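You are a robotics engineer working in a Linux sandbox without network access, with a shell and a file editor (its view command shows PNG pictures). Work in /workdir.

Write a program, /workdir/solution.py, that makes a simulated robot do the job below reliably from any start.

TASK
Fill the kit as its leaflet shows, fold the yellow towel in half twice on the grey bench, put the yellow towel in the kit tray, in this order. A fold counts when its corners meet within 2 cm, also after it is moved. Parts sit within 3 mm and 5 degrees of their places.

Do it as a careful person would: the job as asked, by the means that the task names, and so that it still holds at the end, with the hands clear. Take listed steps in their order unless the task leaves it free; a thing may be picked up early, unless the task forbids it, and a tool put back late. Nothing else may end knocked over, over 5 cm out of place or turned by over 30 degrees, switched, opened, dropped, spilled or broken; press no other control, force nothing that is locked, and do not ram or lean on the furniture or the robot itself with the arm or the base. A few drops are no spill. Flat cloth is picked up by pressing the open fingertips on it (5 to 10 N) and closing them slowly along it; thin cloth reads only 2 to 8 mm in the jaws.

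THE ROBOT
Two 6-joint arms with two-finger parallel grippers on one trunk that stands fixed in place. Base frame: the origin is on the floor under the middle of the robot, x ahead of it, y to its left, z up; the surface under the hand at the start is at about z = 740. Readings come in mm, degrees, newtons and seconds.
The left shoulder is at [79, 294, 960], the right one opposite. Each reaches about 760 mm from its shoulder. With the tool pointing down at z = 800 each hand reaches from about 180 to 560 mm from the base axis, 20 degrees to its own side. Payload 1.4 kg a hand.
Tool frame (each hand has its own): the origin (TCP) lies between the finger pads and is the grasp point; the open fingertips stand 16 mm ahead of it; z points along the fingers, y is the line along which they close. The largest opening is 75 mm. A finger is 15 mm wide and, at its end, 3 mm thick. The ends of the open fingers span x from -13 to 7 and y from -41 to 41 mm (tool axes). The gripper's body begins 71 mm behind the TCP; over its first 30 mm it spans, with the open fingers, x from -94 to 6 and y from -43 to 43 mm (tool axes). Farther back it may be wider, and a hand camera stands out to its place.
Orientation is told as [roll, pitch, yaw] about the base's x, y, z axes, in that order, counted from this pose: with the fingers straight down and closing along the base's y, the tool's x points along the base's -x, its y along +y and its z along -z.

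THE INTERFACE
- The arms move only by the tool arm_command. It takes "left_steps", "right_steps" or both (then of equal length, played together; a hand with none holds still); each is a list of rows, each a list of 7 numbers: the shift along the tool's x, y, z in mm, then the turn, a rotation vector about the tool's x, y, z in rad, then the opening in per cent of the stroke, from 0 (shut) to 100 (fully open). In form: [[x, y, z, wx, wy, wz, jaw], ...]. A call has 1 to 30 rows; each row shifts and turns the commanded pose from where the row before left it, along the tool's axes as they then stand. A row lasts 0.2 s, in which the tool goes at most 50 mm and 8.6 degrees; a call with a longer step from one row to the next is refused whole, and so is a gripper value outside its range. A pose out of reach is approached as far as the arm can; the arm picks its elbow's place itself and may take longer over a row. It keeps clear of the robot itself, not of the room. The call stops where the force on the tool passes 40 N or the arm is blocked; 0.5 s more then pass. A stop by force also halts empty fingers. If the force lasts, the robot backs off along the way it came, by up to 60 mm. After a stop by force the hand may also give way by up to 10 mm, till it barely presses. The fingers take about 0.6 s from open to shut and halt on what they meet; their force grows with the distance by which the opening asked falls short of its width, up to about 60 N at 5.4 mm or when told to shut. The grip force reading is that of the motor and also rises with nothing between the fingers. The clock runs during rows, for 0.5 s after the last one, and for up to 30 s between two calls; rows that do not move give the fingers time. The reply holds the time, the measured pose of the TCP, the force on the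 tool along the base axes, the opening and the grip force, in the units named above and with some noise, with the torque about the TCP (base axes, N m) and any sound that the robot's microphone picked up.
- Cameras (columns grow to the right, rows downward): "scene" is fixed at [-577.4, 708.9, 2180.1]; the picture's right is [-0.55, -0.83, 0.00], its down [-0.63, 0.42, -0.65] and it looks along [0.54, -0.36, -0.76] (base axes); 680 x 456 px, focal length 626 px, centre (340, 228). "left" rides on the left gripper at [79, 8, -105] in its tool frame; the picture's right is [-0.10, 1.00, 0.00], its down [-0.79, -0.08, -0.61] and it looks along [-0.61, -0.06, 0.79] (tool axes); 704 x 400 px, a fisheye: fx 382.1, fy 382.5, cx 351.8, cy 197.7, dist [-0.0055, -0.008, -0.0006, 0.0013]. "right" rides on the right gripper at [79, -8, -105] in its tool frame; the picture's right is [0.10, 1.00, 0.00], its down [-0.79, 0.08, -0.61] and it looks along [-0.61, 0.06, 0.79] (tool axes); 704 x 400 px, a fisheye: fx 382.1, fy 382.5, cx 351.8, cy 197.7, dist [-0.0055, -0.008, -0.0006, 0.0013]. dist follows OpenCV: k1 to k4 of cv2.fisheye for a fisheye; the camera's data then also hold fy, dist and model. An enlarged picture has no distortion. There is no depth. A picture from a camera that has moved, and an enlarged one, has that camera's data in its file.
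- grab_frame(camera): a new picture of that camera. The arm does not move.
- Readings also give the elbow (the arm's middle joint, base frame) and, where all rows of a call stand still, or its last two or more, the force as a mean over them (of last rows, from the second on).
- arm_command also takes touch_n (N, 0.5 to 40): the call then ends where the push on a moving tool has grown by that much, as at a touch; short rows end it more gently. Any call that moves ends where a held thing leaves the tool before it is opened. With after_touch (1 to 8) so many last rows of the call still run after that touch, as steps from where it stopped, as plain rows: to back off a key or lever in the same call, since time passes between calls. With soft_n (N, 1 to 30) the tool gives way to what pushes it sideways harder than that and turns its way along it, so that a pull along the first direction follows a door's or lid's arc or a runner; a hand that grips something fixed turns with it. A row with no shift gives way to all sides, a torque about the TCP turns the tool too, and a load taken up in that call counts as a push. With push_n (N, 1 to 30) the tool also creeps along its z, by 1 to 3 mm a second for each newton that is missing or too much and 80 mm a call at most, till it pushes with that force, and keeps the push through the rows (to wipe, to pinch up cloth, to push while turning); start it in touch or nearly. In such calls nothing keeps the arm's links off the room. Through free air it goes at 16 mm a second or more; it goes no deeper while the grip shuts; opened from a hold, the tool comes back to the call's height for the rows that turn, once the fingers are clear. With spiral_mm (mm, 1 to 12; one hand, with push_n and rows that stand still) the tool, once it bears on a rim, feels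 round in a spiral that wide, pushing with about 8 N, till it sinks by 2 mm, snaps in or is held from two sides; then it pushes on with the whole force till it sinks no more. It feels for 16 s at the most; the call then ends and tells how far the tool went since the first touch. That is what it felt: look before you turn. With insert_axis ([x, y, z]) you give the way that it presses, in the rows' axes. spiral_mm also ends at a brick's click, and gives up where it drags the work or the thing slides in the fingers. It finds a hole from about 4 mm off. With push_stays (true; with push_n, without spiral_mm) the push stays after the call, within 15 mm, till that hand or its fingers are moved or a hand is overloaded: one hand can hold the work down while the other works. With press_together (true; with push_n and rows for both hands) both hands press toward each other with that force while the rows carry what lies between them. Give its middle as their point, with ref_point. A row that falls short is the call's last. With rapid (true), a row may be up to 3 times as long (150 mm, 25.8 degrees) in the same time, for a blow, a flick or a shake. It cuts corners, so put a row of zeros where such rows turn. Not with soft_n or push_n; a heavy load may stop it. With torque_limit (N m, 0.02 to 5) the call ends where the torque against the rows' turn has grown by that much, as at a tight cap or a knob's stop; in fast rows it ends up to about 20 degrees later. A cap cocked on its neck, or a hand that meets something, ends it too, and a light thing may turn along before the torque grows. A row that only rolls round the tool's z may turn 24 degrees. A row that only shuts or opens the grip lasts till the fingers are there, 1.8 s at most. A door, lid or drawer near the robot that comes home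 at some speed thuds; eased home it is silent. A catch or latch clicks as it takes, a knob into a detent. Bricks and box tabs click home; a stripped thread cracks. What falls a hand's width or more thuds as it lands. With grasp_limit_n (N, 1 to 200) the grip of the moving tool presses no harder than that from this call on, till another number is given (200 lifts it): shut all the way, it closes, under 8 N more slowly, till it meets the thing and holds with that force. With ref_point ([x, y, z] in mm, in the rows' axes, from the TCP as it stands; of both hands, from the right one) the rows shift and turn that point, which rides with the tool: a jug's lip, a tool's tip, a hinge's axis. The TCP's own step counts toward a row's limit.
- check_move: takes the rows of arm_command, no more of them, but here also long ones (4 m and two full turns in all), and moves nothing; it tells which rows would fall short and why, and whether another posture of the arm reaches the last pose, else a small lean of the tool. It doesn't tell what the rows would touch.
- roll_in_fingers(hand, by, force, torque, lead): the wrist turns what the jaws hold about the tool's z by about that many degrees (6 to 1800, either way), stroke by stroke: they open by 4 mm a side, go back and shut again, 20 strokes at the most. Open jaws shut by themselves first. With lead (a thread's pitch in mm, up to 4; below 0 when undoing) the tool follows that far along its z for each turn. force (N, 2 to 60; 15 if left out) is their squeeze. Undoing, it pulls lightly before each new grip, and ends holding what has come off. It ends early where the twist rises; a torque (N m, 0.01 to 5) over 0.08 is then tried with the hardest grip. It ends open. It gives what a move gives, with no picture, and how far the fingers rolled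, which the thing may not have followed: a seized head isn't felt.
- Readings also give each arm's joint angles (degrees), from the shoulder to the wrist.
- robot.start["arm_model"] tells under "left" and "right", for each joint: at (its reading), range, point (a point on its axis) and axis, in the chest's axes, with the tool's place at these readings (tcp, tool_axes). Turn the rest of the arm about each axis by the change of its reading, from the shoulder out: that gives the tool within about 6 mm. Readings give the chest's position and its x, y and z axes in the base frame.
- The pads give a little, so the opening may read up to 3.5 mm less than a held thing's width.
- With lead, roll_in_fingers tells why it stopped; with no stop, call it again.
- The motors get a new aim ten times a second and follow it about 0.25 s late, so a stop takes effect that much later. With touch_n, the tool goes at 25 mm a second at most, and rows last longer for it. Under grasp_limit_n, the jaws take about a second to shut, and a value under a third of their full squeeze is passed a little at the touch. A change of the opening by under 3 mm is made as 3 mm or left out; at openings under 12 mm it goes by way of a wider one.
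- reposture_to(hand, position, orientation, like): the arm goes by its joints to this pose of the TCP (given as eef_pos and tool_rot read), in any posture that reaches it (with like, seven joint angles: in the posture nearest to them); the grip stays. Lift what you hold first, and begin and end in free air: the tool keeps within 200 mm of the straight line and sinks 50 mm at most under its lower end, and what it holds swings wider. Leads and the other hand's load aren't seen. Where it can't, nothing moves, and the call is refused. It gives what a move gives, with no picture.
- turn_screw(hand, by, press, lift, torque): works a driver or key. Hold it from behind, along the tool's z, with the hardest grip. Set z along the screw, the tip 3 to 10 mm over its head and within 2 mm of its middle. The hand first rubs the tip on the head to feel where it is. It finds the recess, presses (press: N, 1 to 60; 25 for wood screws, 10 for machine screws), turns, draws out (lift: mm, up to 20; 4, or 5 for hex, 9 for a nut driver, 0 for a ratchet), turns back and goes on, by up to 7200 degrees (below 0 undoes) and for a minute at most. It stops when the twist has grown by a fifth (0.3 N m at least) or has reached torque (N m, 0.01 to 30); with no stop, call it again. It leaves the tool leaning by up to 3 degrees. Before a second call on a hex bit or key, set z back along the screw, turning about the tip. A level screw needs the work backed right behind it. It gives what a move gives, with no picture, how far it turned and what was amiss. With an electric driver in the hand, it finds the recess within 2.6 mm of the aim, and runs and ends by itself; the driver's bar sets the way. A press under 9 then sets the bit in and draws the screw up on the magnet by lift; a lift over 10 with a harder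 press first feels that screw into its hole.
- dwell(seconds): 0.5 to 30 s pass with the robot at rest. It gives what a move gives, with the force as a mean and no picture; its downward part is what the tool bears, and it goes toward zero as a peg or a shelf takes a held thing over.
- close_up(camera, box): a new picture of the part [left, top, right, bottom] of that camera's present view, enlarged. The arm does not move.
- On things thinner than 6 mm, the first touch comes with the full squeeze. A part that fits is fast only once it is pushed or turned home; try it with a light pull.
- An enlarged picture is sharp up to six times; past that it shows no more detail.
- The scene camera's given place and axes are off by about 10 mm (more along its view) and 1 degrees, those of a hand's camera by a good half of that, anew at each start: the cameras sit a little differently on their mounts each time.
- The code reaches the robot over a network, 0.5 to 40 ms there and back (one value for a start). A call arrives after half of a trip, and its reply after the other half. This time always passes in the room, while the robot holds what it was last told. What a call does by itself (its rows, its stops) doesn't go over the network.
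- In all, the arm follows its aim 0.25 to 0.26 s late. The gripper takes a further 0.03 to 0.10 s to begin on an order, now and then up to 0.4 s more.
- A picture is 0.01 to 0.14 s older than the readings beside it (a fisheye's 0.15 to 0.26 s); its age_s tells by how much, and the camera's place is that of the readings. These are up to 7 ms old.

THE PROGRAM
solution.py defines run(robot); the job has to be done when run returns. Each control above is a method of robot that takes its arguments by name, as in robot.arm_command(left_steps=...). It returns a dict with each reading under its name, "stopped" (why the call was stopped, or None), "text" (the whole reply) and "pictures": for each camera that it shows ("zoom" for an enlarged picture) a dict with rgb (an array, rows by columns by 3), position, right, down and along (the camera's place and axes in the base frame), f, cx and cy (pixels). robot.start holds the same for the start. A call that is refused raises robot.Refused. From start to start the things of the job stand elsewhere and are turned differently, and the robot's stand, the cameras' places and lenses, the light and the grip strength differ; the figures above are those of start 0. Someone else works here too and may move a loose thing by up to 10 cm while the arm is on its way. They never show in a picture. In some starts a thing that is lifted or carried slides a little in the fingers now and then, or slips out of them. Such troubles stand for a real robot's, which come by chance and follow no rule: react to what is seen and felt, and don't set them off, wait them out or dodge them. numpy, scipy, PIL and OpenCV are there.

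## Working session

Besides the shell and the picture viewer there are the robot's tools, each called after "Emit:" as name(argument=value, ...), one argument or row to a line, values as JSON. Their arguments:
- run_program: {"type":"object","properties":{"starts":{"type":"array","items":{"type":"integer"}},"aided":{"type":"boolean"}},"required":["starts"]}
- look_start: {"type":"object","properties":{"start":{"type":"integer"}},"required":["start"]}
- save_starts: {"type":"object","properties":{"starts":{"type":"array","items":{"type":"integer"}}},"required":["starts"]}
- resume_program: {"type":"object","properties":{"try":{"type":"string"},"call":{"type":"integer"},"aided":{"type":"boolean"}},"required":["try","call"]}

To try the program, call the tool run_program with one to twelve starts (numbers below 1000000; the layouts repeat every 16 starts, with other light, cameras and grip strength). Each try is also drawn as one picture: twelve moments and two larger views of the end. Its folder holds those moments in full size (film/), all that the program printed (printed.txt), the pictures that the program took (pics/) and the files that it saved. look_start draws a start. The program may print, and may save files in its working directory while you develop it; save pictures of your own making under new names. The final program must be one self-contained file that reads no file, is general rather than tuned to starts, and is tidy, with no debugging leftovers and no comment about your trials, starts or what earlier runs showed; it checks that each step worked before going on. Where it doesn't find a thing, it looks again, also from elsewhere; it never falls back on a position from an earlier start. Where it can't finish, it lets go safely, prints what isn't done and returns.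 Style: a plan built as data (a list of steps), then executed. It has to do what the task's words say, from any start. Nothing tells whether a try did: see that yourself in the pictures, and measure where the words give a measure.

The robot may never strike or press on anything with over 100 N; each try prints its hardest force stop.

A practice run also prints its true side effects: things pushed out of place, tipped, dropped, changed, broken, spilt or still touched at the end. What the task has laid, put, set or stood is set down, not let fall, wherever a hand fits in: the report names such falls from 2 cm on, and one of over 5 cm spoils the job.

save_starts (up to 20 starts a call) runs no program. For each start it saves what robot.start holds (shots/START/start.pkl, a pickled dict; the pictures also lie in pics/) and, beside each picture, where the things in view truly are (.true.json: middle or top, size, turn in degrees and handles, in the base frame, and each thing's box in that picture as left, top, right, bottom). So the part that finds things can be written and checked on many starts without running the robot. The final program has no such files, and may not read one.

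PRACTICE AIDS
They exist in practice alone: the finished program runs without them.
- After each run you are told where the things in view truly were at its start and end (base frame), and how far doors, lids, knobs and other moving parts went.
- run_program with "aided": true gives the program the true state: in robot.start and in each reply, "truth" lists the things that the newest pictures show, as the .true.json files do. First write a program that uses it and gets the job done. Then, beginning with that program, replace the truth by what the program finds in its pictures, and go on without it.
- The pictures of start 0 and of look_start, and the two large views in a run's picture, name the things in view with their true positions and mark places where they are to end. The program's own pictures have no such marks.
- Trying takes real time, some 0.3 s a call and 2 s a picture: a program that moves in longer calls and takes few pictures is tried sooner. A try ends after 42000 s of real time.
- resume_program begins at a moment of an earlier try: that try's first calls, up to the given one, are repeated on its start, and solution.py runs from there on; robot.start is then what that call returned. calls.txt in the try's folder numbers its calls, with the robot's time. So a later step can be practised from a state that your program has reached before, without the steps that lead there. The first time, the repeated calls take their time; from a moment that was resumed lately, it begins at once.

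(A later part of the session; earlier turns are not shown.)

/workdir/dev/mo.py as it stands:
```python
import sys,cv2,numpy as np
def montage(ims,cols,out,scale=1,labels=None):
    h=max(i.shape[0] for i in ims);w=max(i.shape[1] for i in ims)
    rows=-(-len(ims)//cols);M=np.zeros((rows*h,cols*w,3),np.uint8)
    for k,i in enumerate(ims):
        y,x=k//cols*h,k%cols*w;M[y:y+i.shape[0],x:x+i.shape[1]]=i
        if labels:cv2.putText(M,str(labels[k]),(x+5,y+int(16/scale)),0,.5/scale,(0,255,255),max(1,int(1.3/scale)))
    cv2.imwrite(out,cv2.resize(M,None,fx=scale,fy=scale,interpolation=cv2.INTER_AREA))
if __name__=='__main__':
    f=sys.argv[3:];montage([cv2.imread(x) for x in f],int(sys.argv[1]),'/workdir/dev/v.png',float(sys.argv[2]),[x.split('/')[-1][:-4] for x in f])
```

```bash
cd /workdir && cat src/c_cell.py; cat dev/dbg.py; cat mk.sh; cat sm.py lg.sh fl.sh
```

```text
# ---------------------------------------------------------------- the workplace

BENCH = np.array([[-200.0, -440.0], [420.0, 800.0]])
LEAFLET_LEAN, LEAFLET_HEIGHT = 30.0, 275.0


class Workplace(Rig):
    """The robot together with what it knows of the bench."""

    def __init__(self, robot):
        super().__init__(robot)
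        self.tray = np.eye(4)
        self.leaflet = None
        self.orders = []
        self.parts = {}
        self.filled = set()
        self.towel = None
        self.towel_size = None
        self.towel_trailing = 0.0
        self.towel_area = raised(grid([-170, 170], [150, 550], 30)).reshape(-1, 3)
        self.random = np.random.default_rng(0)

    @property
    def taken(self):
        return [order.place for order in self.filled]

    @property
    def facing(self):
        return heading(self.right.stand[:3, 0])

    def expect_towel(self, frame, low, high):
        self.towel_trailing = heading(frame[:3, 0])
        self.towel_area = apply(frame, raised(grid(low, high, 30))).reshape(-1, 3)

    def leaflet_room(self, points):
        """Distance of points from the leaflet; till it is found, from all the space behind the tray."""
        if self.leaflet is None:
            return TRAY_HALF[0] + 0.25 * points[..., 2] - points[..., 0]
        foot, half_width = self.leaflet
        x, y, z = np.moveaxis(apply(inverse(foot), points), -1, 0)
        lean = np.radians(LEAFLET_LEAN)
        return outside(z * np.sin(lean) - x * np.cos(lean), abs(y) - half_width, z - LEAFLET_HEIGHT)

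    def tray_room(self, points):
        x, y, z = np.moveaxis(apply(inverse(self.tray), points), -1, 0)
        beyond = outside(abs(x) - TRAY_HALF[0], abs(y) - TRAY_HALF[1])
        walls = np.minimum(abs(beyond + TRAY_WALL / 2), abs(x - FOAM_END - TRAY_WALL / 2)) - TRAY_WALL / 2
        return np.min([outside(beyond, z - TRAY_FLOOR), outside(beyond, x - FOAM_END, z - FOAM_TOP),
                       outside(np.maximum(beyond, walls), z - TRAY_RIM)], 0)

    def drawn_in(self, arm, bearing, z=200.0):
        return pose(raised(arm.shoulder[:2] + 300 * toward(bearing), z), hand_axes(bearing))

    def route(self, arm, goal, floor):
        """A way to the pose through free air above `floor`, with the hand drawn in if need be."""
        first, last = (at_height(tool, max(tool[2, 3], floor)) for tool in (arm.tool, goal))
        bearings = [arm.bearing(tool[:3, 3]) for tool in (first, last)]
        near, far = (self.drawn_in(arm, bearing, floor + 20) for bearing in bearings)
        high = [self.drawn_in(arm, bearing) for bearing in bearings]
        routes, other = [], self.other(arm)
        for detour in ([], [near], [far], high[:1], high[1:], high):
            path = arm.joint_path([first, *detour, last])
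            path[:, 2, 3] = np.maximum(path[:, 2, 3], floor)
            room = np.min([self.leaflet_room(apply_each(path, arm.outline(arm.width))).min(1) - 45,
                           arm.body_room(path) - 5, arms_apart((arm, path), (other, other.tool[None]))[:, 0] - 25], 0)
            routes.append((np.maximum(-room, 0).max() + 4 * len(routes), [first, *path, goal]))
        return min(routes, key=lambda route: route[0])[1]

    def swing(self, arm, goal, floor=110.0):
        """Go to a pose through free air; returns whether the hand got there."""
        for extra in (0, 0, 50):
            self.move({arm: self.route(arm, goal, floor + extra)}, rest=2)
            if gap(arm.tool, goal)[0] < 14:
                return True
            log('RESYNC', gap(arm.tool, goal))
            arm.forget_command()
        return False

    def reach(self, arm, goal, floor=110.0):
        if not self.swing(arm, goal, floor):
            raise Failure(f"the {arm.hand} hand did not get where it was sent")

    def outward(self, arm, tool, distance):
        """The pose shifted to the arm's own side."""
        return shifted(tool, distance * unit(arm.shoulder - self.other(arm).shoulder))

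    def parking(self, arm):
        return self.drawn_in(arm, self.facing + (65 if arm is self.left else -65), 220)

    def is_parked(self, arm):
        return gap(arm.tool, self.parking(arm))[0] < 40

    def park(self, arm):
        """Fold the arm away to its own side."""
        if not self.is_parked(arm):
            self.reach(arm, self.parking(arm))

    def lookouts(self, arm, count=30000):
        """A random choice of tool poses in free air from which the camera can look round."""
        bearing = np.radians(self.random.uniform(-110, 110, count))
        reach, z = self.random.uniform(170, 620, count), self.random.uniform(110, 400, count)
        places = np.c_[arm.pivot[:2] + reach[:, None] * toward(np.degrees(bearing)), BENCH_HEIGHT + z]
        wrists = self.random.uniform([-65, -45, -110], [20, 45, 110], (count, 3))
        axes = turn(bearing[:, None] * UP) @ Rotation.from_euler("YXZ", wrists, degrees=True).as_matrix()
        tools = arm.stand @ pose(places, axes @ FINGERS_DOWN)
        tools = tools[arm.slack(tools) > 5]
        points = apply_each(tools, arm.outline(arm.width))
        free = (points[..., 2] > 90) & (self.leaflet_room(points) > 45)
        return tools[free.all(1) & (arm.body_room(tools) > 35)]

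    @staticmethod
    def in_sight(arm, tools, points, border=12):
        """For each tool pose, which of the points its camera would have in plain view."""
        lens = arm.lens
        lens.frame, lens.clear = arm.mount, np.ones_like(lens.clear)
        for hull in gripper_hulls(arm.width):
            lens.hide(hull, border + 8)
        pixels = lens.pixels(apply_each(inverse(tools @ arm.mount), points))
        inside = ((pixels > border) & (pixels < lens.size - border)).all(-1)
        columns, rows = np.moveaxis(np.clip(pixels, 0, lens.size - 1).astype(int), -1, 0)
        return inside & (lens.clear[rows, columns] > 0)

    def face(self, arm, points, border=20, within=400, normal=UP, steepness=0.7):
        """Take the camera to where it sees most of the points well; returns which it sees."""
        tools = self.lookouts(arm)
        sight = (tools @ arm.mount)[:, None, :3, 3] - points
        squareness = unit(sight) @ normal
        seen = self.in_sight(arm, tools, points, border) & (length(sight) < within) & (squareness > steepness)
        effort = length(arm.angles_for(tools) - arm.angles_for(arm.tool))
        best = np.argmax((seen * (1 + squareness)).mean(1) - 0.02 * effort)
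        if seen[best].any():
            self.swing(arm, tools[best])
        return seen[best]

    def survey(self, arm, points, most, **wishes):
        """Pictures that between them show the points."""
        for _ in range(most):
            seen = self.face(arm, points, **wishes)
            if seen.any():
                yield self.look(arm)
            if seen.all() or not seen.any():
                return
            points = points[~seen]


def find_tray(work):
    """Look round for the tray, and found the bench frame on it."""
    work.set_jaws({arm: 0 for arm in work.arms})
    work.park(work.left)
    arm = work.right
    for reach, bearing in itertools.product((260, 350), (30, -10, 55, -45)):
        place = raised(arm.shoulder[:2] + reach * toward(bearing), 230)
        work.move({arm: arm.joint_path([arm.tool, pose(place, hand_axes(bearing - 25))])}, rest=2)
        view = work.look(arm)
        tray = search_tray(view)
        if tray is not None:
            arm.calibrate([(view.read_frame, inverse(tray) @ view.frame)])
            work.left.rough_stand = arm.rough_stand
            work.left.set_errors(work.left.errors)
            return
    raise Failure("the kit tray is nowhere to be seen")


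def foam_marks(work):
    return apply(work.tray, raised(grid([-160, -108], [-52, 108], 27), FOAM_TOP)).reshape(-1, 3)


def calibrate_arm(work, hand, wanted=10):
    """Learn the arm's errors by looking at the tray from many postures."""
    arm, other = work.arms if hand == "left" else work.arms[::-1]
    work.park(other)
    marks = foam_marks(work)
    sightings, visited = [], [arm.angles_for(arm.tool)]
    for _ in range(3 * wanted):
        tools = work.lookouts(arm)
        sight = (tools @ arm.mount)[:, :3, 3] - marks.mean(0)
        tools = tools[(length(sight) < 400) & (unit(sight)[:, 2] > 0.7)]
        tools = tools[np.argsort(-work.in_sight(arm, tools, marks, 20).mean(1), kind="stable")[:60]]
        angles = arm.angles_for(tools)
        novelty = length((angles[:, None] - visited) * [2, 1, 1, 1, 1.5, 0.7]).min(1)
        visited.append(angles[np.argmax(novelty)])
        work.swing(arm, tools[np.argmax(novelty)])
        view = work.look(arm)
        tray = track_tray(view, work.tray, (14, 9, 6, 4, 3, 2, 2)) if sightings else None
        tray = search_tray(view) if tray is None else tray
        if tray is None:
            log('cal lost')
            continue
        sightings.append((view.read_frame, work.tray @ inverse(tray) @ view.frame))
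        misfit = arm.calibrate(sightings)
        if misfit.max() > 4:
            log('cal pop', hand, len(sightings), misfit.round(1))
            sightings.pop(int(np.argmax(misfit)))
            arm.calibrate(sightings)
        if len(sightings) == wanted:
            log('cal', hand, misfit.round(1))
            arm.calibrated = True
            return
    raise Failure(f"the {hand} arm could not be calibrated on the tray")


def refind_tray(work, arm):
    """Look where the tray stands now."""
    for shift in ([0, 0, 0], [0, -90, 0], [0, 90, 0], [90, 0, 0]):
        work.face(arm, foam_marks(work) + shift, border=50, within=450)
        view = work.look(arm)
        tray = track_tray(view, work.tray, (12, 8, 5, 3, 2, 2), work.taken)
        tray = search_tray(view, work.taken) if tray is None else tray
        if tray is not None:
            log('refind', tray[:3, 3], heading(tray[:3, 0]))
            work.tray = levelled(tray)
            return
    raise Failure("the kit tray was lost from sight")

import pickle, time
np.set_printoptions(precision=1,suppress=True,linewidth=200)
_T0=time.time()
def log(*a):
    import re
    t=' '.join(map(str,a));t=re.sub(r'np\.\w+|array|, dtype=\w+|[()]','',t);t=re.sub(r'(\.\d\d)\d+',r'\1',t);t=re.sub(r' +',' ',t).replace('[ ','[').replace(' ]',']')
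    with open('out.txt','a') as f:print(f'{getattr(Rig,"n",0)}:',t,file=f)
_call=Rig.call;Rig.n=0;SETTLE=[];Rig.truth={};VIEWS=[]
def _dcall(self,control,**k):
    r=_call(self,control,**k);Rig.n+=1;self.last=r
    for t in r.get('truth') or []:
        if 'centre' in t:Rig.truth[t['name']]=t
    if r.get('stopped') and 'touch' not in str(r['stopped']):log('STOP',r['stopped'])
    if 'out of reach' in r.get('text',''):log('REACH',[l[:11]+l[56:190] for l in r['text'].split('\n') if 'out of reach' in l],*([[np.degrees(a.angles_for(a.aim)).round() for a in self.arms],arms_apart(*[(a,a.aim[None]) for a in self.arms])] if 'other arm' in r['text'] else []))
    return r
Rig.call=_dcall
_look=Rig.look
def _dlook(self,arm,at=None):
    v=_look(self,arm,at);d=dict(v.__dict__);d['clear']=(v.clear>0);VIEWS.append(dict(view=d,n=Rig.n,hand=arm.hand,tool=arm.tool,width=arm.width,truth=dict(Rig.truth),T0=getattr(Rig,'T0',None),tag=getattr(self,'tag','')));return v
Rig.look=_dlook
def save_state(w,f='state.pkl'):
    pickle.dump(dict(arms=[(a.rough_stand,a.errors) for a in w.arms],truth=Rig.truth,extra={k:v for k,v in w.__dict__.items() if k in('tray','leaflet','bench')}),open(f,'wb'))
def save_views():
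    for v in VIEWS:
        d=v['view'];d['rgb']=cv2.imencode('.jpg',d['rgb'],[cv2.IMWRITE_JPEG_QUALITY,97,cv2.IMWRITE_JPEG_SAMPLING_FACTOR,cv2.IMWRITE_JPEG_SAMPLING_FACTOR_444])[1];d['clear']=cv2.imencode('.png',np.uint8(d['clear']))[1]
    pickle.dump(VIEWS,open('views.pkl','wb'))
def load_state(w,S):
    for a,(r,e) in zip(w.arms,S['arms']):a.rough_stand=r;a.set_errors(e);a.calibrated=True
    w.__dict__.update(S['extra']);Rig.truth.update(S['truth'])
def TT():
    t=Rig.truth['kit tray'];return inverse(pose([*t['centre'][:2],740],yawed(t['yaw']+90)))
import traceback
def guarded(f):
    def run(robot):
        try:f(robot)
        except Failure as e:log('FAILURE',e)
        except Exception:open('out.txt','a').write(traceback.format_exc()[-900:])
        finally:save_views();log('real time',round(time.time()-_T0))
    return run

import os,hashlib
def startup(robot):
    w=Workplace(robot);key=hashlib.md5(robot.start['pictures']['scene']['rgb'][::40,::40].tobytes()[:0]+repr((robot.start['pictures']['scene']['position'],robot.start['left_eef_pos'])).encode()).hexdigest()[:8];f=f'/workdir/dev/cal/{key}.pkl'
    if os.path.exists(f):
        load_state(w,pickle.load(open(f,'rb')));w.set_jaws({a:0 for a in w.arms});w.park(w.left)
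    else:
        find_tray(w)
        for h in HANDS:calibrate_arm(w,h)
        save_state(w,f)
    return w
def C():return apply(Rig.T0,Rig.truth['yellow towel']['own_corners']).round().astype(int) if 'yellow towel' in Rig.truth else np.zeros(0)
def CC():
    c=C()
    if not len(c):return ''
    if np.ptp(c[:,:2],axis=0).max()<60:
        c=c[np.argsort(c[:,2],kind='stable')];return f'{c[0].tolist()} {(c[1:]-c[0]).tolist()} SPREAD {length(c[:,None]-c).max():.0f}'.replace(', ',',')
    return str(c.tolist()).replace(', ',',')
SNAP={}
def snap(w,a,r=50):
    w.tag='end';w.look(a,apply(a.tool,np.array(list(itertools.product((-r*.8,r*.8),(-r,r),(16,))))+[15,0,0]))
def peek(w,p=None,r=200):
    S=View(pickle.load(open(SCENE,'rb'))['pictures']['scene'])
    p=np.mean([apply(a.tool,[0,0,16]) for a in w.arms if not w.is_parked(a)],0) if p is None else p
    c=S.project(apply(inverse(w.right.stand),p));h=r*626/1800
    pic=w.call('close_up',camera='scene',box=[int(c[0]-1.4*h),int(c[1]-h),int(c[0]+1.4*h),int(c[1]+h)])['pictures']['zoom']
    v=View(pic);d=dict(v.__dict__);d['clear']=v.clear>0;VIEWS.append(dict(view=d,n=Rig.n,hand='scene',truth=dict(Rig.truth),T0=Rig.T0,tag='snap'))
SCENE='/workdir/shots/0/start.pkl'
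def full(w,*arms):
    for a in arms:w.tag='snap';w.look(a)
def say(w,t,extra=None):
    log(t,*[f'{a.width}/{a.squeeze}N z{apply(a.tool,[0,0,16])[2]:.0f}' for a in w.arms],CC() if extra is None else [e.round() for e in extra.values()])
    if t in SNAP.get(Rig.k,''):peek(w)
def show(w):
    s=w.towel;f,size,stray=s.rectangle()
    log('shape',round(s.share,2),f[:2,3].round(),round(heading(f[:3,0])),size.round(),round(stray),[round(c.bluntness) for c in s.quadrangle()] if stray<30 else '',CC())
def mark(w):checkpoint(w,Rig.k,'mark')
def _key(r):return '/workdir/dev/cp/%.1f_%.0f_%.0f.pkl'%(r['clock'],*[np.round(sum(r[h+'_eef_pos'])/5) for h in HANDS])
def checkpoint(w,k,name):
    r=w.call('dwell',seconds=.5);rb=w.robot;w.robot=None
    import io,sys
    S=dict(w=_plain(w),n=Rig.n,k=k,truth=Rig.truth,T0=getattr(Rig,'T0',None),pos=r['left_eef_pos']+r['right_eef_pos']);pickle.dump(S,open(_key(r),'wb'));pickle.dump(S,open(f'cp{Rig.n}.pkl','wb'));w.robot=rb;log('CP next',k,name,'t',r['clock'],round(time.time()-_T0))
def _plain(w):
    d=dict(w.__dict__);d.pop('last',0);d.pop('left');d.pop('right');d['arms']=[{**a.__dict__,'lens':{**a.lens.__dict__,'rgb':None,'clear':np.uint8(a.lens.clear)}} for a in w.arms]
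    d['orders']=[o.__dict__ for o in w.orders];d['parts']={w.orders.index(o):p.__dict__ for o,p in w.parts.items()};d['filled']=[w.orders.index(o) for o in w.filled];d['towel']=w.towel and w.towel.__dict__;return d
def _mk(c,d):o=c.__new__(c);o.__dict__.update(d);return o
def _work(d):
    w=_mk(Workplace,d);w.left,w.right=w.arms=[_mk(Arm,{**a,'lens':_mk(View,a['lens'])}) for a in d['arms']];w.orders=[_mk(Part,o) for o in d['orders']]
    w.parts={w.orders[i]:_mk(Part,p) for i,p in d['parts'].items()};w.filled={w.orders[i] for i in d['filled']};w.towel=d['towel'] and _mk(Shape,d['towel']);return w
def restore(robot):
    import glob
    r=robot.start
    if r['clock']==0:
        Rig.truth.update({t['name']:t for t in r.get('truth') or [] if 'centre' in t})
        w=startup(robot)
        if Rig.truth:Rig.T0=TT()
        return w,0
    L=[pickle.load(open(f,'rb')) for f in glob.glob('/workdir/dev/cp/*.pkl') if abs(float(f.split('/')[-1].split('_')[0])-r['clock'])<.35]
    S=min(L,key=lambda S:length(np.subtract(S['pos'],r['left_eef_pos']+r['right_eef_pos'])));w=_work(S['w']);w.robot=robot;[a.note(r) for a in w.arms];Rig.n=S['n'];Rig.truth.update(S['truth']);Rig.T0=S['T0'];return w,S['k']
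def steps(robot,first=None,last=99,fails=99,snaps={}):
    SNAP.update(snaps)
    w,k=restore(robot);k=max(k,3) if first is None else first;L=JOB+TIDYING;F=Counter()
    w.__dict__.setdefault('towel_area',raised(grid([-170,170],[150,550],30)).reshape(-1,3));w.__dict__.setdefault('towel_trailing',0);w.towel and w.towel.__dict__.setdefault('trailing',0);w.__dict__.setdefault('towel_size',np.array([320,335]))
    while k<min(len(L),last):
        s=L[k];Rig.k=k
        try:s.action(w,*s.arguments);k+=1
        except (Failure,robot.Refused) as e:
            log('FAIL',s.task,e);let_go(w);F[s]+=1;k-=s.back
            if F[s]==s.tries or sum(F.values())>=fails:last=0
        checkpoint(w,k,s.action.__name__)
    return w

def rel(f):return str(apply(inverse(f),apply(Rig.T0,Rig.truth['yellow towel']['own_corners'])).round().astype(int).tolist()).replace(', ',',') if 'yellow towel' in Rig.truth else ''
def told(T):return T and [(a.hand[0],round(heading(t[:3,1])-90),round(-np.degrees(np.arcsin(t[2,0])))) for a,t in T.items()]
def tips(w,f):return [apply(inverse(f)@a.tool,16*UP).round() for a in w.arms]
def closeups(w):
    f,size,_=w.towel.rectangle();w.tag='close';a=min(w.arms,key=w.is_parked)
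    w.look(a,apply(f,raised((size/2+25)*[[1,1],[1,-1],[-1,1],[-1,-1]])));VIEWS[-1].update(outline=w.towel.points,k=Rig.k)
    if Rig.k in(14,17):
        q=w.towel.quadrangle()[1];p=raised(q.apex+18*toward(q.inward)+45*np.array([[1,1],[1,-1],[-1,1],[-1,-1]]),5)
        w.face(a,p,within=330,normal=unit(np.r_[-toward(q.inward-30),.9]),steepness=.5);w.tag='slant';w.look(a,p);VIEWS[-1].update(outline=w.towel.points,k=Rig.k)
#!/bin/bash
cd /workdir; cat src/[a-y]_*.py dev/dbg.py "$@" > solution.py; python3 -m py_compile solution.py; cat src/[a-y]_*.py > dev/sol.py; cat >> dev/sol.py <<'F'

import pickle
np.set_printoptions(precision=1,suppress=True,linewidth=200)
VIEWS=[{}]
def log(*a):print(*a)
def views(run):
    L=pickle.load(open(f'/workdir/runs/{run}/views.pkl','rb'))
    for l in L:
        v=View.__new__(View);v.__dict__.update(l['view']);
        if v.rgb.ndim<3:v.rgb=cv2.imdecode(v.rgb,-1);v.clear=cv2.imdecode(v.clear,-1)
        v.clear=v.clear.astype(np.float32);l['view']=v
    return L
def TT(truth):
    t=truth['kit tray'];return inverse(pose([*t['centre'][:2],740],yawed(t['yaw']+90)))
def _mk(c,d):o=c.__new__(c);o.__dict__.update(d);return o
def _work(d):
    w=_mk(Workplace,d);w.left,w.right=w.arms=[_mk(Arm,{**a,'lens':_mk(View,a['lens'])}) for a in d['arms']];w.orders=[_mk(Part,o) for o in d['orders']]
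    w.parts={w.orders[i]:_mk(Part,p) for i,p in d['parts'].items()};w.filled={w.orders[i] for i in d['filled']};w.towel=d['towel'] and _mk(Shape,d['towel']);return w
def cp(run,n):return _work(pickle.load(open(f'/workdir/runs/{run}/cp{n}.pkl','rb'))['w'])
def say(*a):pass
F
echo "def rel(*a):return ''" >> dev/sol.py
grep '^def told' dev/dbg.py >> dev/sol.py
import sys,os,re
R=[r for r in sorted(os.listdir('/workdir/runs')) if re.search(sys.argv[1],r)]
for r in R:
    o=[];k=3
    for l in open(f'/workdir/runs/{r}/out.txt'):
        w=l.split()
        if 'CP next' in l:k=int(w[3])
        elif ' shape ' in l:
            m=re.search(r'\] -?\d+ \[(\d+)\. (\d+)\.\] (\d+)',l);s=f'{m[1]}x{m[2]}/{m[3]}'
            if k==10:o.append(w[2][1:] if w[2][0]=='0' else w[2])
            else:
                e=re.search(r'SPREAD (\d+)',l);c=re.search(r'(\[\[.*\]\])$',l.strip())
                if c and not e:
                    import numpy as np
                    c=np.array(eval(c[1]));d=np.linalg.norm(c[:,None]-c,axis=-1)+np.eye(4)*999;e=[0,'%d,%d'%(d.min(),d.min(1).max())]
                if k!=16:o.append({12:'F1',14:'F2',17:'TRAY'}.get(k,str(k))+f'@{w[0][:-1]}({s} e{e[1] if e else ""})')
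        elif w[1:2]==['trail']:o.append('T')
        elif w[1:2]==['pinch'] and re.search(r', 0\.[0-9]( |$)',l.strip()):o.append('x')
        elif w[1:2]==['unfold']:o.append('U')
        elif w[1:2]==['taut']:o.append('H%d'%float(w[3]))
        elif 'FAIL' in l:o.append('<<'+w[0]+' '.join(w[-6:])+'>>')
        elif 'REACH' in l:o.append('R'+('b' if 'body' in l else 'a' if 'other arm' in l else ''))
        elif 'STOP' in l and 'left the tool' not in l:o.append('STOP@'+w[0])
        elif 'real time' in l:o.append('t'+w[-1])
        elif 'Error' in l:o.append(l.strip())
    print(r,' '.join(o))
#!/bin/bash
cd /workdir; for r in $(ls runs | tail -${1:-1}); do [ ${1:-1} -gt 1 ] && echo "== $r"; grep -v -E " hold |seated|plan seats| take |refind|'jar'| down 1 |CP next [1-9] ${2:+|$2}" runs/$r/out.txt | sed 's/\.\([] ,]\)/\1/g; s/ ,/,/g' | cut -c1-${3:-190}; done
#!/bin/bash
# fold logs of runs matching $1, from step $2 up to step $3
cd /workdir; for r in $(ls runs | grep -E "$1"); do echo "== $r"; awk -v a=${2:-11} -v b=${3:-19} '/CP next/{k=$4;next} (k>=a&&k<=b)||k==""' runs/$r/out.txt | grep -v -E " hold |seated|plan seats| take |refind|'jar'| down 1 |left the tool${4:+|$4}" | sed 's/\.\([] ,]\)/\1/g; s/ ,/,/g; s/, /,/g; s/lying end/LE/' | cut -c1-${5:-150}; done
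```

```bash
cd /workdir && ls; ls src_two; sed -n '/^def fold_once/,/^def check_tray/p' src_two/i_fold.py; sed -n '/^def hover/,/^class Hanger/p' src_two/h_cloth.py;  sed -n '/def double/,$p' src_two/h_cloth.py
```

```text
__pycache__
dev
ed
fl.sh
go.sh
lg.sh
mk.sh
pics
rn.sh
runs
rv.sh
shots
sm.py
solution.py
src
src_bite
src_face
src_hem
src_mid
src_pull
src_ridge
src_two
start0
vt.sh
a_base.py
b_tray.py
c_cell.py
d_parts.py
e_leaflet.py
f_kit.py
g_towel.py
h_cloth.py
i_fold.py
j_plan.py
def fold_once(work):
    """Lift the towel by its middle line with both hands and lay it down doubled, the crease toward the robot."""
    tools, width, depth = middle_grips(work)
    hover(work, tools, 50)
    pinch(work, tools)
    work.towel_size = np.array([depth / 2, width])
    hanger = Hanger(work, work.arms, work.facing)
    hanger.widen(4)
    hanger.double(ahead(work, free_stretch(work)[0] + 62, 70, 38), depth / 2)


def fold_again(work):
    """Lift the doubled towel by its middle line and lay it down doubled again, the crease toward the tray."""
    frame, (width, depth), _ = work.towel.rectangle()
    yaw = heading(frame[:3, 0])
    tools = plan_pinch(work, apply(frame, [[16 - width / 2, 0, 0], [width / 2 - 24, 0, 0]]), [yaw + 90] * 2, [yaw] * 2)
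    if tools is None:
        raise Failure("the doubled towel cannot be reached")
    hover(work, tools, (58, 42))
    pinch(work, tools)
    log(tips(work, frame), rel(frame))
    full(work, *work.arms)
    work.towel_size = np.array([depth / 2, width])
    hanger = Hanger(work, work.arms, yaw + 90)
    hanger.widen(3)
    hanger.double(ahead(work, 320, 60, -20), depth / 2)


def check_fold(work, layers):
    """See that the towel's outline is the rectangle that the last fold should have left."""
    see_towel(work, 1.0 + layers)
    _, size, stray = work.towel.rectangle()
    excess = size - work.towel_size
    closeups(work)
    if excess.min() < -14 or excess.max() > 14 or stray > 12:
        raise Failure("the towel's corners do not meet")


def stow_towel(work):
    """Take the folded towel by its crease, turn it toward the tray and draw it over the wall into the bay."""
    size, hanger = work.towel.rectangle()[1], take_crease(work)
    middle = pose([size[1] / 2 - 24, 0, 0])
    end = work.tray @ pose(BAY_MIDDLE, yawed(90)) @ inverse(middle)
    turning = at_height(hanger.frame, 36) @ middle, end @ pose([260, 0, 32]) @ middle @ pose([0, 0, 0], yawed(0))
    hanger.go([blend(*turning, share) @ inverse(middle) for share in np.linspace(0, 1, 6)], 10)
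    say(work, 'turned')
    hanger.go([end @ pose([x, 0, z]) for x, z in ((215, 90), (140, 90), (65, 60), (0, 26))], 12, 1)
    work_jaws(work, hanger.hands, 20, hanger.frame[:3, 3] - 100 * UP)
    hanger.go([end @ pose([-42, 0, 42]), end @ pose([-70, 0, 80])], 8)
    say(work, 'out')
    work.expect_towel(work.tray, [-70, -130], [170, 130])


def pat_towel(work):
    """Press the four stacked corners flat."""
    see_towel(work, TRAY_FLOOR + 5, convex=True)
    pat(work, work.towel.quadrangle()[2])


def check_tray(work):
def hover(work, tools, openings):
    """Bring the open hands over these poses, each from its own side."""
    for arm in work.arms:
        if arm not in tools:
            work.park(arm)
    above = eased(work, {arm: work.outward(arm, shifted(tools[arm], 85 * UP), 120 * (len(tools) - 1)) for arm in tools})
    for arm, opening in zip(tools, np.broadcast_to(openings, len(tools))):
        arm.jaw = opening
    for arm in sorted(above, key=work.is_parked):
        work.reach(arm, above[arm], 120)
    work.move({arm: [shifted(tool, 55 * UP)] for arm, tool in tools.items()}, step=20, rest=1)


def pinch(work, tools, anchor=None):
    """Press the hovering fingertips on the cloth and gather it."""
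    work.move({arm: [shifted(tool, 12 * UP)] for arm, tool in tools.items()}, step=20, rest=1)
    work.move({arm: [shifted(tool, UP)] for arm, tool in tools.items()}, step=6)
    work.bear_down(tools, PINCH_FORCE)
    if anchor is not None and len(tools) == 1:
        ways = {arm: unit(raised(arm.tool[:3, 1]) * (arm.tool[:3, 1] @ (anchor - arm.tool[:3, 3]))) for arm in tools}
        work.move({arm: [arm.preloaded(arm.tool, PINCH_FORCE * (0.3 * way - UP))] for arm, way in ways.items()}, step=6)
    work_jaws(work, tools, 8.5, anchor)
    clamp(work, tools)
    say(work, 'shut')
    if not all(map(holds, tools)):
        raise Failure("the fingers did not catch the cloth")


def work_jaws(work, arms, opening, anchor=None):
    """Take the jaws slowly to this opening; the finger nearer to the point `anchor` stays in its place."""
    count, paths, openings = int(max(abs(arm.jaw - opening) for arm in arms) / 4) + 2, {}, {}
    for arm in arms:
        way = arm.aim[:3, 1] * [1, 1, abs(arm.aim[2, 1]) > 0.4]
        way *= 0 if anchor is None else np.sign(way @ (anchor - arm.aim[:3, 3]))
        openings[arm] = [*np.linspace(arm.jaw, opening, count)[1:], opening]
        paths[arm] = [shifted(arm.aim, (arm.jaw - jaw) / 2 * way) for jaw in openings[arm]]
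    work.follow(paths, openings, grasp_limit_n=9)


def take_crease(work):
    """Raise the folded towel's crease with the left hand, so that the right can take all layers by their faces."""
    (left, right), (frame, size, _) = work.arms, work.towel.rectangle()
    crease, axis, inward = frame @ pose([0, -size[1] / 2, 0], yawed(90)), heading(frame[:3, 1]), frame[:3, 1]
    tools, cost = cheapest({left: pinches(work, left, apply(crease, [42, 50, 45]), axis, (axis - 90, axis + 90), 2),
                            right: pinches(work, right, apply(crease, [42, -2, 33]), axis, axis - 90, 50)})
    log('crease', cost, [(a.hand, round(heading(-t[:3, 0])), round(-t[2, 0] * 57)) for a, t in tools.items()])
    if cost >= IMPOSSIBLE:
        raise Failure("the folded towel cannot be reached")
    bite = {left: shifted(tools[left], -22 * inward - 45 * UP)}
    hover(work, bite, 64)
    pinch(work, bite, frame[:3, 3])
    work.move({left: [tools[left]]}, step=8)
    right.jaw = 56
    work.reach(right, shifted(tools[right], 50 * UP - 70 * inward), 80)
    work.move({right: [shifted(tools[right], 3 * UP - 45 * inward)]}, step=10, rest=1)
    work.move({right: [shifted(tools[right], 2 * UP)]}, step=8, rest=1)
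    work_jaws(work, [right], 8.5)
    clamp(work, [right])
    say(work, 'taken')
    work.set_jaws({left: 30})
    work.move({left: [shifted(left.tool, 60 * UP), work.outward(left, shifted(left.tool, 90 * UP), 100)]}, step=15)
    work.park(left)
    say(work, 'alone')
    full(work, right)
    if not holds(right):
        raise Failure("the fingers did not catch all layers")
    return Hanger(work, [right], axis)


class Hanger:
    def double(self, end, half):
        """Lift cloth that is held by its middle line, so that its halves hang together, and draw it down flat."""
        self.go([at_height(self.frame, z) for z in (60, half + 5)], 15)
        self.lay(end, [(half + 35, half - 2, 0), (half, half - 31, 5), (half - 40, half - 55, 10),
                       (0.55 * half, 0.5 * half - 12, 20), (45, 26, 35)], 15)


def pat(work, corner, sweep=False):
    """Press a corner of the cloth flat; with `sweep`, first brush it outward in case it has turned over."""
    way = toward(corner.inward)
    tools = plan_pinch(work, [corner.apex + 18 * way], [corner.inward], [corner.inward + np.array([-90, 90])], 80)
    if tools:
        stations = [(48, 40), (48, 7), (26, 9), (8, 14), (-2, 8), (-4, 3)] if sweep else [(0, 25), (0, 4)]
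        hover(work, tools, 0)
        work.move({arm: [shifted(tool, raised(x * way, z)) for x, z in stations] for arm, tool in tools.items()}, 7, 1)
        work.bear_down(tools, 4)
        work.move({arm: [shifted(tool, 60 * UP)] for arm, tool in tools.items()}, step=12)
```

```bash
cd /workdir && python3 sm.py '^(09[2-9]|1[0-2][0-9]|13[01])' | grep F2 | cut -c1-220; ls -ld --time-style=full-iso src_* runs/{100,105,110,115,120,125,130}_* | awk '{print $6,$7,$9}' | cut -c6-16,30- | sort
```

```text
092_start12 .27 T .44 H305 .44 T .53 H270 .81 H262 1.01 1.0 F1@318(316x164/5 e14,20) F2@344(169x169/16 e68) <<344:the towel's corners do not meet>> .27 T .26 T .46 H415 .45 T .31 T .3 H275 .3 T .5 H278 <<506:towel does n
092_start13 .28 T .59 H237 .74 Ra Ra Ra H207 STOP@272: Ra Ra R .48 T .32 T .4 H277 .56 H284 .54 T <<385:towel does not lie flat yet>> .28 T .32 T <<415:fingers did not catch the cloth>> .32 T .36 H249 .4 T .35 Ra H291 Rb
101_start0 F2@411(186x156/26 e7,64) <<411:the towel's corners do not meet>> t379
105_start0 F2@413(159x185/13 e51) <<413:the towel's corners do not meet>> t189
107_start0 F2@407(154x170/3 e31) TRAY@438(160x174/6 e32) t399
108_start0 F2@413(155x175/6 e57) t184
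109_start0 F2@416(156x169/3 e18) t233
110_start0 F2@417(156x169/5 e12) t183
111_start0 F2@420(165x167/14 e36) <<420:the towel's corners do not meet>> t204
113_start0 F2@423(164x148/17 e8,131) <<423:the towel's corners do not meet>> t159
115_start0 F2@429(158x157/9 e28) t160
116_start0 F2@420(155x200/6 e6,14) <<420:the towel's corners do not meet>> t259
117_start0 F2@416(158x179/8 e39) t216
118_start7 3@201(208x128/26 e59,130) T .26 T .26 T .36 H277 .34 T .43 H246 .73 H156 .64 H257 <<353:towel does not lie open yet>> .8 H241 .75 F1@417(166x316/6 e14,21) F2@448(164x159/4 e25) <<465:fingers did not catch all 
119_start0 .27 T .38 H225 .62 H249 .75 H242 .87 Rb H265 <<272:not get where they were sent>> .28 T .25 <<307:fingers did not catch the cloth>> .25 T .24 H146 .26 H176 .41 H409 .41 H265 .67 T .46 H275 .83 F1@515(155x336/1
119_start1 .28 T .34 H270 .46 H266 .86 H279 .6 F1@301(157x336/15 e22,23) <<302:the towel's corners do not meet>> .48 T .44 H275 .35 H273 .33 H369 .34 H253 .52 T .45 H202 .57 H238 .64 H210 .69 H286 <<518:towel does not li
119_start13 .27 T .44 H364 .31 H251 .32 H357 .29 H291 .33 T .34 H239 .42 H269 .73 F1@431(154x340/6 e13,18) F2@466(155x184/17 e48) <<469:the towel's corners do not meet>> .27 T .19 H123 .22 H167 .28 T .31 H284 .39 T .39 H
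126_start0 F1@365(157x337/5 e7,8) F2@394(156x170/6 e23) t259
127_start0 F1@371(155x333/6 e5,7) F2@396(170x157/7 e35) t284
129_start0 F1@364(157x336/6 e7,9) F2@395(171x160/6 e16) t226
131_start10 .27 T .54 H233 .78 H232 .81 F1@351(168x316/4 e7,53) F2@380(163x164/7 e37) TRAY@416(164x166/10 e31) t1067
131_start11 .26 T .36 H264 .33 H182 .53 <<323:fingers did not catch the cloth>> .52 T .45 H249 .26 H215 .66 H236 .82 F1@440(166x316/4 e5,9) F2@470(162x156/19 e4,59) <<473:the towel's corners do not meet>> .23 U T .21 T .
131_start14 .24 T .46 H271 .28 T .58 .97 F1@301(157x337/4 e6,11) F2@331(165x173/15 e57) <<334:the towel's corners do not meet>> .26 U T .47 H271 .62 H267 .93 F1@429(153x332/7 e10,33) F2@459(174x162/8 e36) <<479:fingers d
131_start15 .27 T .48 H275 .2 T .18 T .35 H175 .55 T .47 H214 .91 F1@469(166x313/4 e14,26) F2@500(156x199/32 e50,103) <<503:the towel's corners do not meet>> .27 U T <<512:fingers did not catch the cloth>> .25 T .31 .29 
131_start7 .24 T .46 H307 .31 T .47 H300 .29 .58 T .37 H279 .46 <<345:fingers did not catch the cloth>> .45 T .45 H259 .6 H253 .79 F1@441(164x318/9 e13,33) F2@470(170x184/22 e26,42) <<473:the towel's corners do not meet>
01-03 20:20 src_ridge
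01-03 20:30 src_bite
01-03 21:48 runs/100_start0
01-03 22:13 runs/105_start0
01-03 22:41 runs/110_start0
01-03 22:46 src_pull
01-03 22:51 src_face
01-03 23:00 runs/115_start0
01-04 01:16 runs/120_start0
01-04 01:19 src_hem
01-04 01:36 runs/125_start0
01-04 01:56 src_two
01-04 02:07 runs/130_start0
01-04 02:07 src_mid
```

```bash
cd /workdir && cat dev/fake.py; cat dev/r2.py; cat dev/vt.py; cat dev/vs.py
```

```text
# offline kinematic stand-in: exec after sol.py
class Fake:
    class Refused(Exception):pass
    def __init__(s,w):s.w=w;s.tr=[];s.quiet=False;s.c={};s.c0={a:a.command for a in w.arms}
    def arm_command(s,**k):
        w=s.w;r={'stopped':None,'text':''};P={}
        n=max(len(k.get(a.hand+'_steps',[])) for a in w.arms)
        for a in w.arms:
            t=a.read_tool;c=s.c.setdefault(a,s.c0[a]);L=[]
            for row in k.get(a.hand+'_steps',[[0]*6+[a.jaw/.75]]*n):
                s.c[a]=c=c@pose(row[:3],turn(np.array(row[3:6])));t=c if apply(a.true_pose(c),16*UP)[2]>-4 else t;L.append(t)
            P[a]=a.true_pose(np.array(L))
            r[a.hand+'_eef_pos']=t[:3,3];r[a.hand+'_tool_rot']=Rotation.from_matrix(t[:3,:3]@FINGERS_DOWN).as_euler('xyz',degrees=True);r[a.hand+'_width']=max(row[6]*.75,0 if k.get('grasp_limit_n')==200 else 4);r[a.hand+'_grip_force']=20*(row[6]<5)
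        ap=np.diag(arms_apart(*P.items())).min()
        s.tr.append(P)
        if not s.quiet:print(n,'apart %.0f'%ap,*[f"| {apply(P[a][-1],16*UP).round().astype(int)} {told({a:P[a][-1]})[0][1:]} sl {a.slack(P[a]).min():.0f} rm {hand_room(w,a,P[a]).min():.0f}" for a in w.arms])
        return r
def say(w,t,*a):print('--',t)
def rel(*a):return ''
def snap(*a):pass
def full(*a):pass
def C():return np.zeros(0)
SETTLE=[]
def lying_end(w,g,*a):return g
def see_towel(*a,**k):pass
def rect(w,c,yaw,size):
    cells=grid([-400,-500],[500,800],CELL);l=apply(inverse(pose(raised(c),yawed(yaw))),raised(cells))
    w.towel=Shape((abs(l[...,:2])<np.array(size)/2).all(-1),cells[0,0],yaw,False)
def tips(*a):return ''
def peek(*a):pass
Rig.look=lambda *a,**k:None
exec(open('sol.py').read());exec(open('fake.py').read())
import sys,time
for run,n in (('131_start1',174),('131_start7',187)):
  w=cp(run,n);w.robot=Fake(w);print(run,open_ground(w),free_stretch(w))
  for tr in (0,180):
    t=time.time()
    rect(w,ahead(w,open_ground(w),40)[:2,3],w.facing+tr,(335,315));g=rim_grips(w);print(time.time()-t);hang_out(w,*g);print(time.time()-t)
import sys,os
exec(open('/workdir/dev/sol.py').read())
from mo import montage
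runs=sorted(os.listdir('/workdir/runs'))
R=runs[-int(sys.argv[1]):] if sys.argv[1].isdigit() and len(sys.argv[1])<3 else [r for r in runs if re.search(sys.argv[1],r)]
ims=[];lab=[]
for r in R:
    for l in views(r):
        if l['tag'] in sys.argv[2].split(','):
            im=l['view'].rgb[...,::-1];k=min(704/im.shape[1],400/im.shape[0]);im=cv2.resize(im,None,fx=k,fy=k,interpolation=cv2.INTER_AREA)[:400,:704];o=np.zeros((400,704,3),np.uint8);o[:im.shape[0],:im.shape[1]]=im;ims.append(o);lab.append(f"{r[:3]}s{r[9:]} {l['n']}")
s=eval('slice(%s)'%sys.argv[5]) if len(sys.argv)>5 else slice(None)
montage(ims[s],min(len(ims[s]),int(sys.argv[3])),'v.png',float(sys.argv[4]),lab[s])
from sol import *
from mo import montage
import sys,os,re
R=sorted(os.listdir('../runs'));a=sys.argv[1];ims=[];lab=[]
for r in (R[-int(a):] if a.isdigit() else [x for x in R if re.search(a,x)]):
  G=[]
  for v in views(r):
    if v['tag']!='towel':continue
    G.append(v)
    if 'shape' not in v:continue
    P=v['shape'];c=(P.max(0)+P.min(0))/2;h=max(np.ptp(P,axis=0).max()/2+25,110);k=2*h/400
    cells=raised(c+h-k*np.stack(np.mgrid[:400,:400],-1));im=np.zeros((400,400,3),np.uint8)
    for g in G[::-1]:
      col,seen=g['view'].colours(cells);im[seen]=col[seen][:,::-1]
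    px=lambda p:tuple(((c+h-p[:2])/k)[::-1].round().astype(int).tolist())
    for p in P[::2]:cv2.circle(im,px(p),0,(255,0,0),-1)
    if 'yellow towel' in v['truth']:
      T=v['T0']
      for i,p in enumerate(apply(T,v['truth']['yellow towel']['own_corners'])):cv2.circle(im,px(p),4,(255,0,255),1);cv2.putText(im,str(i),px(p),0,.5,(0,0,0),1)
    for l in open(f'../runs/{r}/out.txt'):
      if l.startswith(f"{v['n']}: pair"):
        q=np.array(l.split('[')[1].split(']')[0].split(),float).reshape(2,2);cv2.line(im,px(q[0]),px(q[1]),(0,160,0),3)
    if os.environ.get('MAX') and cv2.contourArea(np.float32(P))/325**2>float(os.environ['MAX']):G=[];continue
    ims.append(im);lab.append(f"s{r[9:]} {v['n']} x{len(G)} {c.round()}");G=[]
s=eval('slice(%s)'%sys.argv[4]) if len(sys.argv)>4 else slice(None)
montage(ims[s],min(len(ims[s]),int(sys.argv[2])),'v.png',float(sys.argv[3]),lab[s])
```

```bash
cd /workdir/dev && python3 vt.py '^(12[5-9]|130)' close,slant,snap 4 0.55; python3 ../sm.py '^(12[0-9]|130)' | cut -c1-200; ../fl.sh '^12[679]' 11 19 '' 170
```

```text
120_start0 t910
121_start7 t31
122_start12 t5
123_start0 13@368(158x336/4 e6,8) 13@399(156x172/3 e15) t294
124_start0 13@369(158x337/7 e6,8) 13@400(161x100/10 e2,5) t278
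125_start0 <<373:fingers did not catch the cloth>> t135
126_start0 F1@365(157x337/5 e7,8) F2@394(156x170/6 e23) t259
127_start0 F1@371(155x333/6 e5,7) F2@396(170x157/7 e35) t284
128_start0 F1@371(158x331/4 e6,53) Ra Ra <<388:not get where they were sent>> t316
129_start0 F1@364(157x336/6 e7,9) F2@395(171x160/6 e16) t226
130_start0 TRAY@432(168x159/5 e12) t343
== 126_start0
346: hem 326 332 180 318.0 [5 2] True [[1,-162,6],[317,-161,10],[316,171,1],[-1,168,3]]
355: shut 2.0/56.1N z1 2.0/51.9N z1 [[109,233,6],[-160,233,11],[-162,-100,1],[108,-97,6]]
357: hung 2.0/55.5N z142 2.0/52.0N z142 [[167,214,7],[131,213,5],[144,-116,1],[161,-100,3]]
358: laid 1.9/55.8N z5 2.0/52.1N z7 [[61,215,8],[61,215,1],[56,-120,1],[60,-115,8]]
365: shape 0.5 [-18 46] 0 [157 337] 5 [4,5,2,2] [[60,215,8],[61,215,1],[56,-120,1],[60,-115,7]]
374: shut 17.9/0.0N z206 15.1/5.8N z1 [[38,209,8],[38,209,1],[32,-116,1],[33,-111,7]]
382: shut 17.9/0.0N z206 12.5/7.8N z2 [[34,196,7],[34,197,1],[34,-105,1],[35,-100,7]]
382: [-4 -0 2] [[51,150,7],[51,151,1],[52,-151,1],[53,-146,7]]
385: hung 17.9/0.0N z206 4.6/12.7N z151 [45,109,1] [[-23,-15,0],[-25,-15,0],[-30,-16,0]] SPREAD 34
386: laid 17.9/0.1N z206 4.6/13.1N z11 [33,52,1] [[-12,-2,0],[-11,-19,0],[5,-4,7]] SPREAD 23
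394: shape 0.25 [-28 -44] 7 [156 170] 6 [10,4,3,4] [33,53,1] [[-12,-2,0],[-11,-19,0],[5,-4,6]] SPREAD 23
398: real time 259
== 127_start0
346: hem 326 332 180 318.0 [5 2] True [[1,-162,6],[317,-161,10],[316,171,1],[-1,168,3]]
357: shut 2.5/3.2N z2 2.5/3.8N z3 [[112,233,4],[-158,233,10],[-163,-99,1],[110,-97,5]]
359: hung 2.5/3.1N z152 2.5/3.9N z154 [[191,47,17],[168,63,13],[-50,-180,14],[-41,-184,13]]
360: laid 2.5/2.7N z7 2.5/4.6N z7 [[128,94,8],[128,95,1],[-79,-166,1],[-74,-166,4]]
371: shape 0.49 [-37 11] -38 [155 333] 6 [8,4,-1,2] [[128,94,8],[128,95,1],[-79,-166,1],[-74,-166,4]]
383: shut 2.5/60.6N z6 4.1/60.0N z7 [[107,87,7],[107,88,1],[-64,-152,1],[-49,-143,3]]
383: [[-62,-1,6],[48,-1,7]] [[66,148,7],[65,149,1],[79,-145,1],[86,-129,3]]
387: hung 2.5/60.2N z163 4.0/59.7N z160 [137,77,4] [[7,-7,0],[19,15,12],[8,-22,22]] SPREAD 40
389: laid 2.5/59.7N z12 3.8/60.2N z17 [111,32,1] [[-7,-23,0],[-4,13,1],[-6,11,9]] SPREAD 36
396: shape 0.25 [0 16] 50 [170 157] 7 [2,7,9,5] [108,44,1] [[4,-12,0],[-3,-35,0],[-3,-5,8]] SPREAD 35
400: real time 284
== 129_start0
346: hem 326 332 180 318.0 [5 2] True [[1,-162,6],[317,-161,10],[316,171,1],[-1,168,3]]
354: shut 2.2/16.2N z1 2.2/20.9N z1 [[109,234,6],[-158,233,10],[-161,-100,1],[109,-97,5]]
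356: hung 2.2/16.0N z149 2.2/21.0N z151 [[181,205,13],[140,203,12],[148,-116,8],[171,-106,12]]
357: laid 2.2/16.1N z7 2.2/20.8N z10 [[52,203,8],[52,203,1],[47,-132,1],[52,-127,7]]
364: shape 0.5 [-26 36] 0 [157 336] 6 [3,5,4,2] [[52,203,8],[52,203,1],[47,-132,1],[52,-127,7]]
374: shut 18.2/0.1N z201 8.2/0.0N z1 [[38,199,7],[37,199,1],[32,-128,1],[35,-124,7]]
374: [-68 1 1] [[63,163,7],[62,163,1],[58,-164,1],[61,-160,7]]
382: shut 18.2/0.1N z201 5.0/13.0N z2 [[40,190,7],[39,190,1],[31,-118,1],[30,-107,5]]
382: [1 1 2] [[65,154,7],[64,154,1],[57,-154,1],[56,-143,5]]
385: hung 18.2/0.1N z201 4.9/12.1N z164 [28,152,1] [[-3,4,1],[-13,-5,2],[16,18,13]] SPREAD 39
387: laid 18.2/0.1N z201 5.0/12.6N z9 [38,38,1] [[3,7,1],[5,9,3],[12,1,10]] SPREAD 16
395: shape 0.26 [-30 -40] 90 [171 160] 6 [4,6,8,8] [38,38,1] [[3,7,1],[5,9,3],[12,1,10]] SPREAD 16
399: real time 226
```

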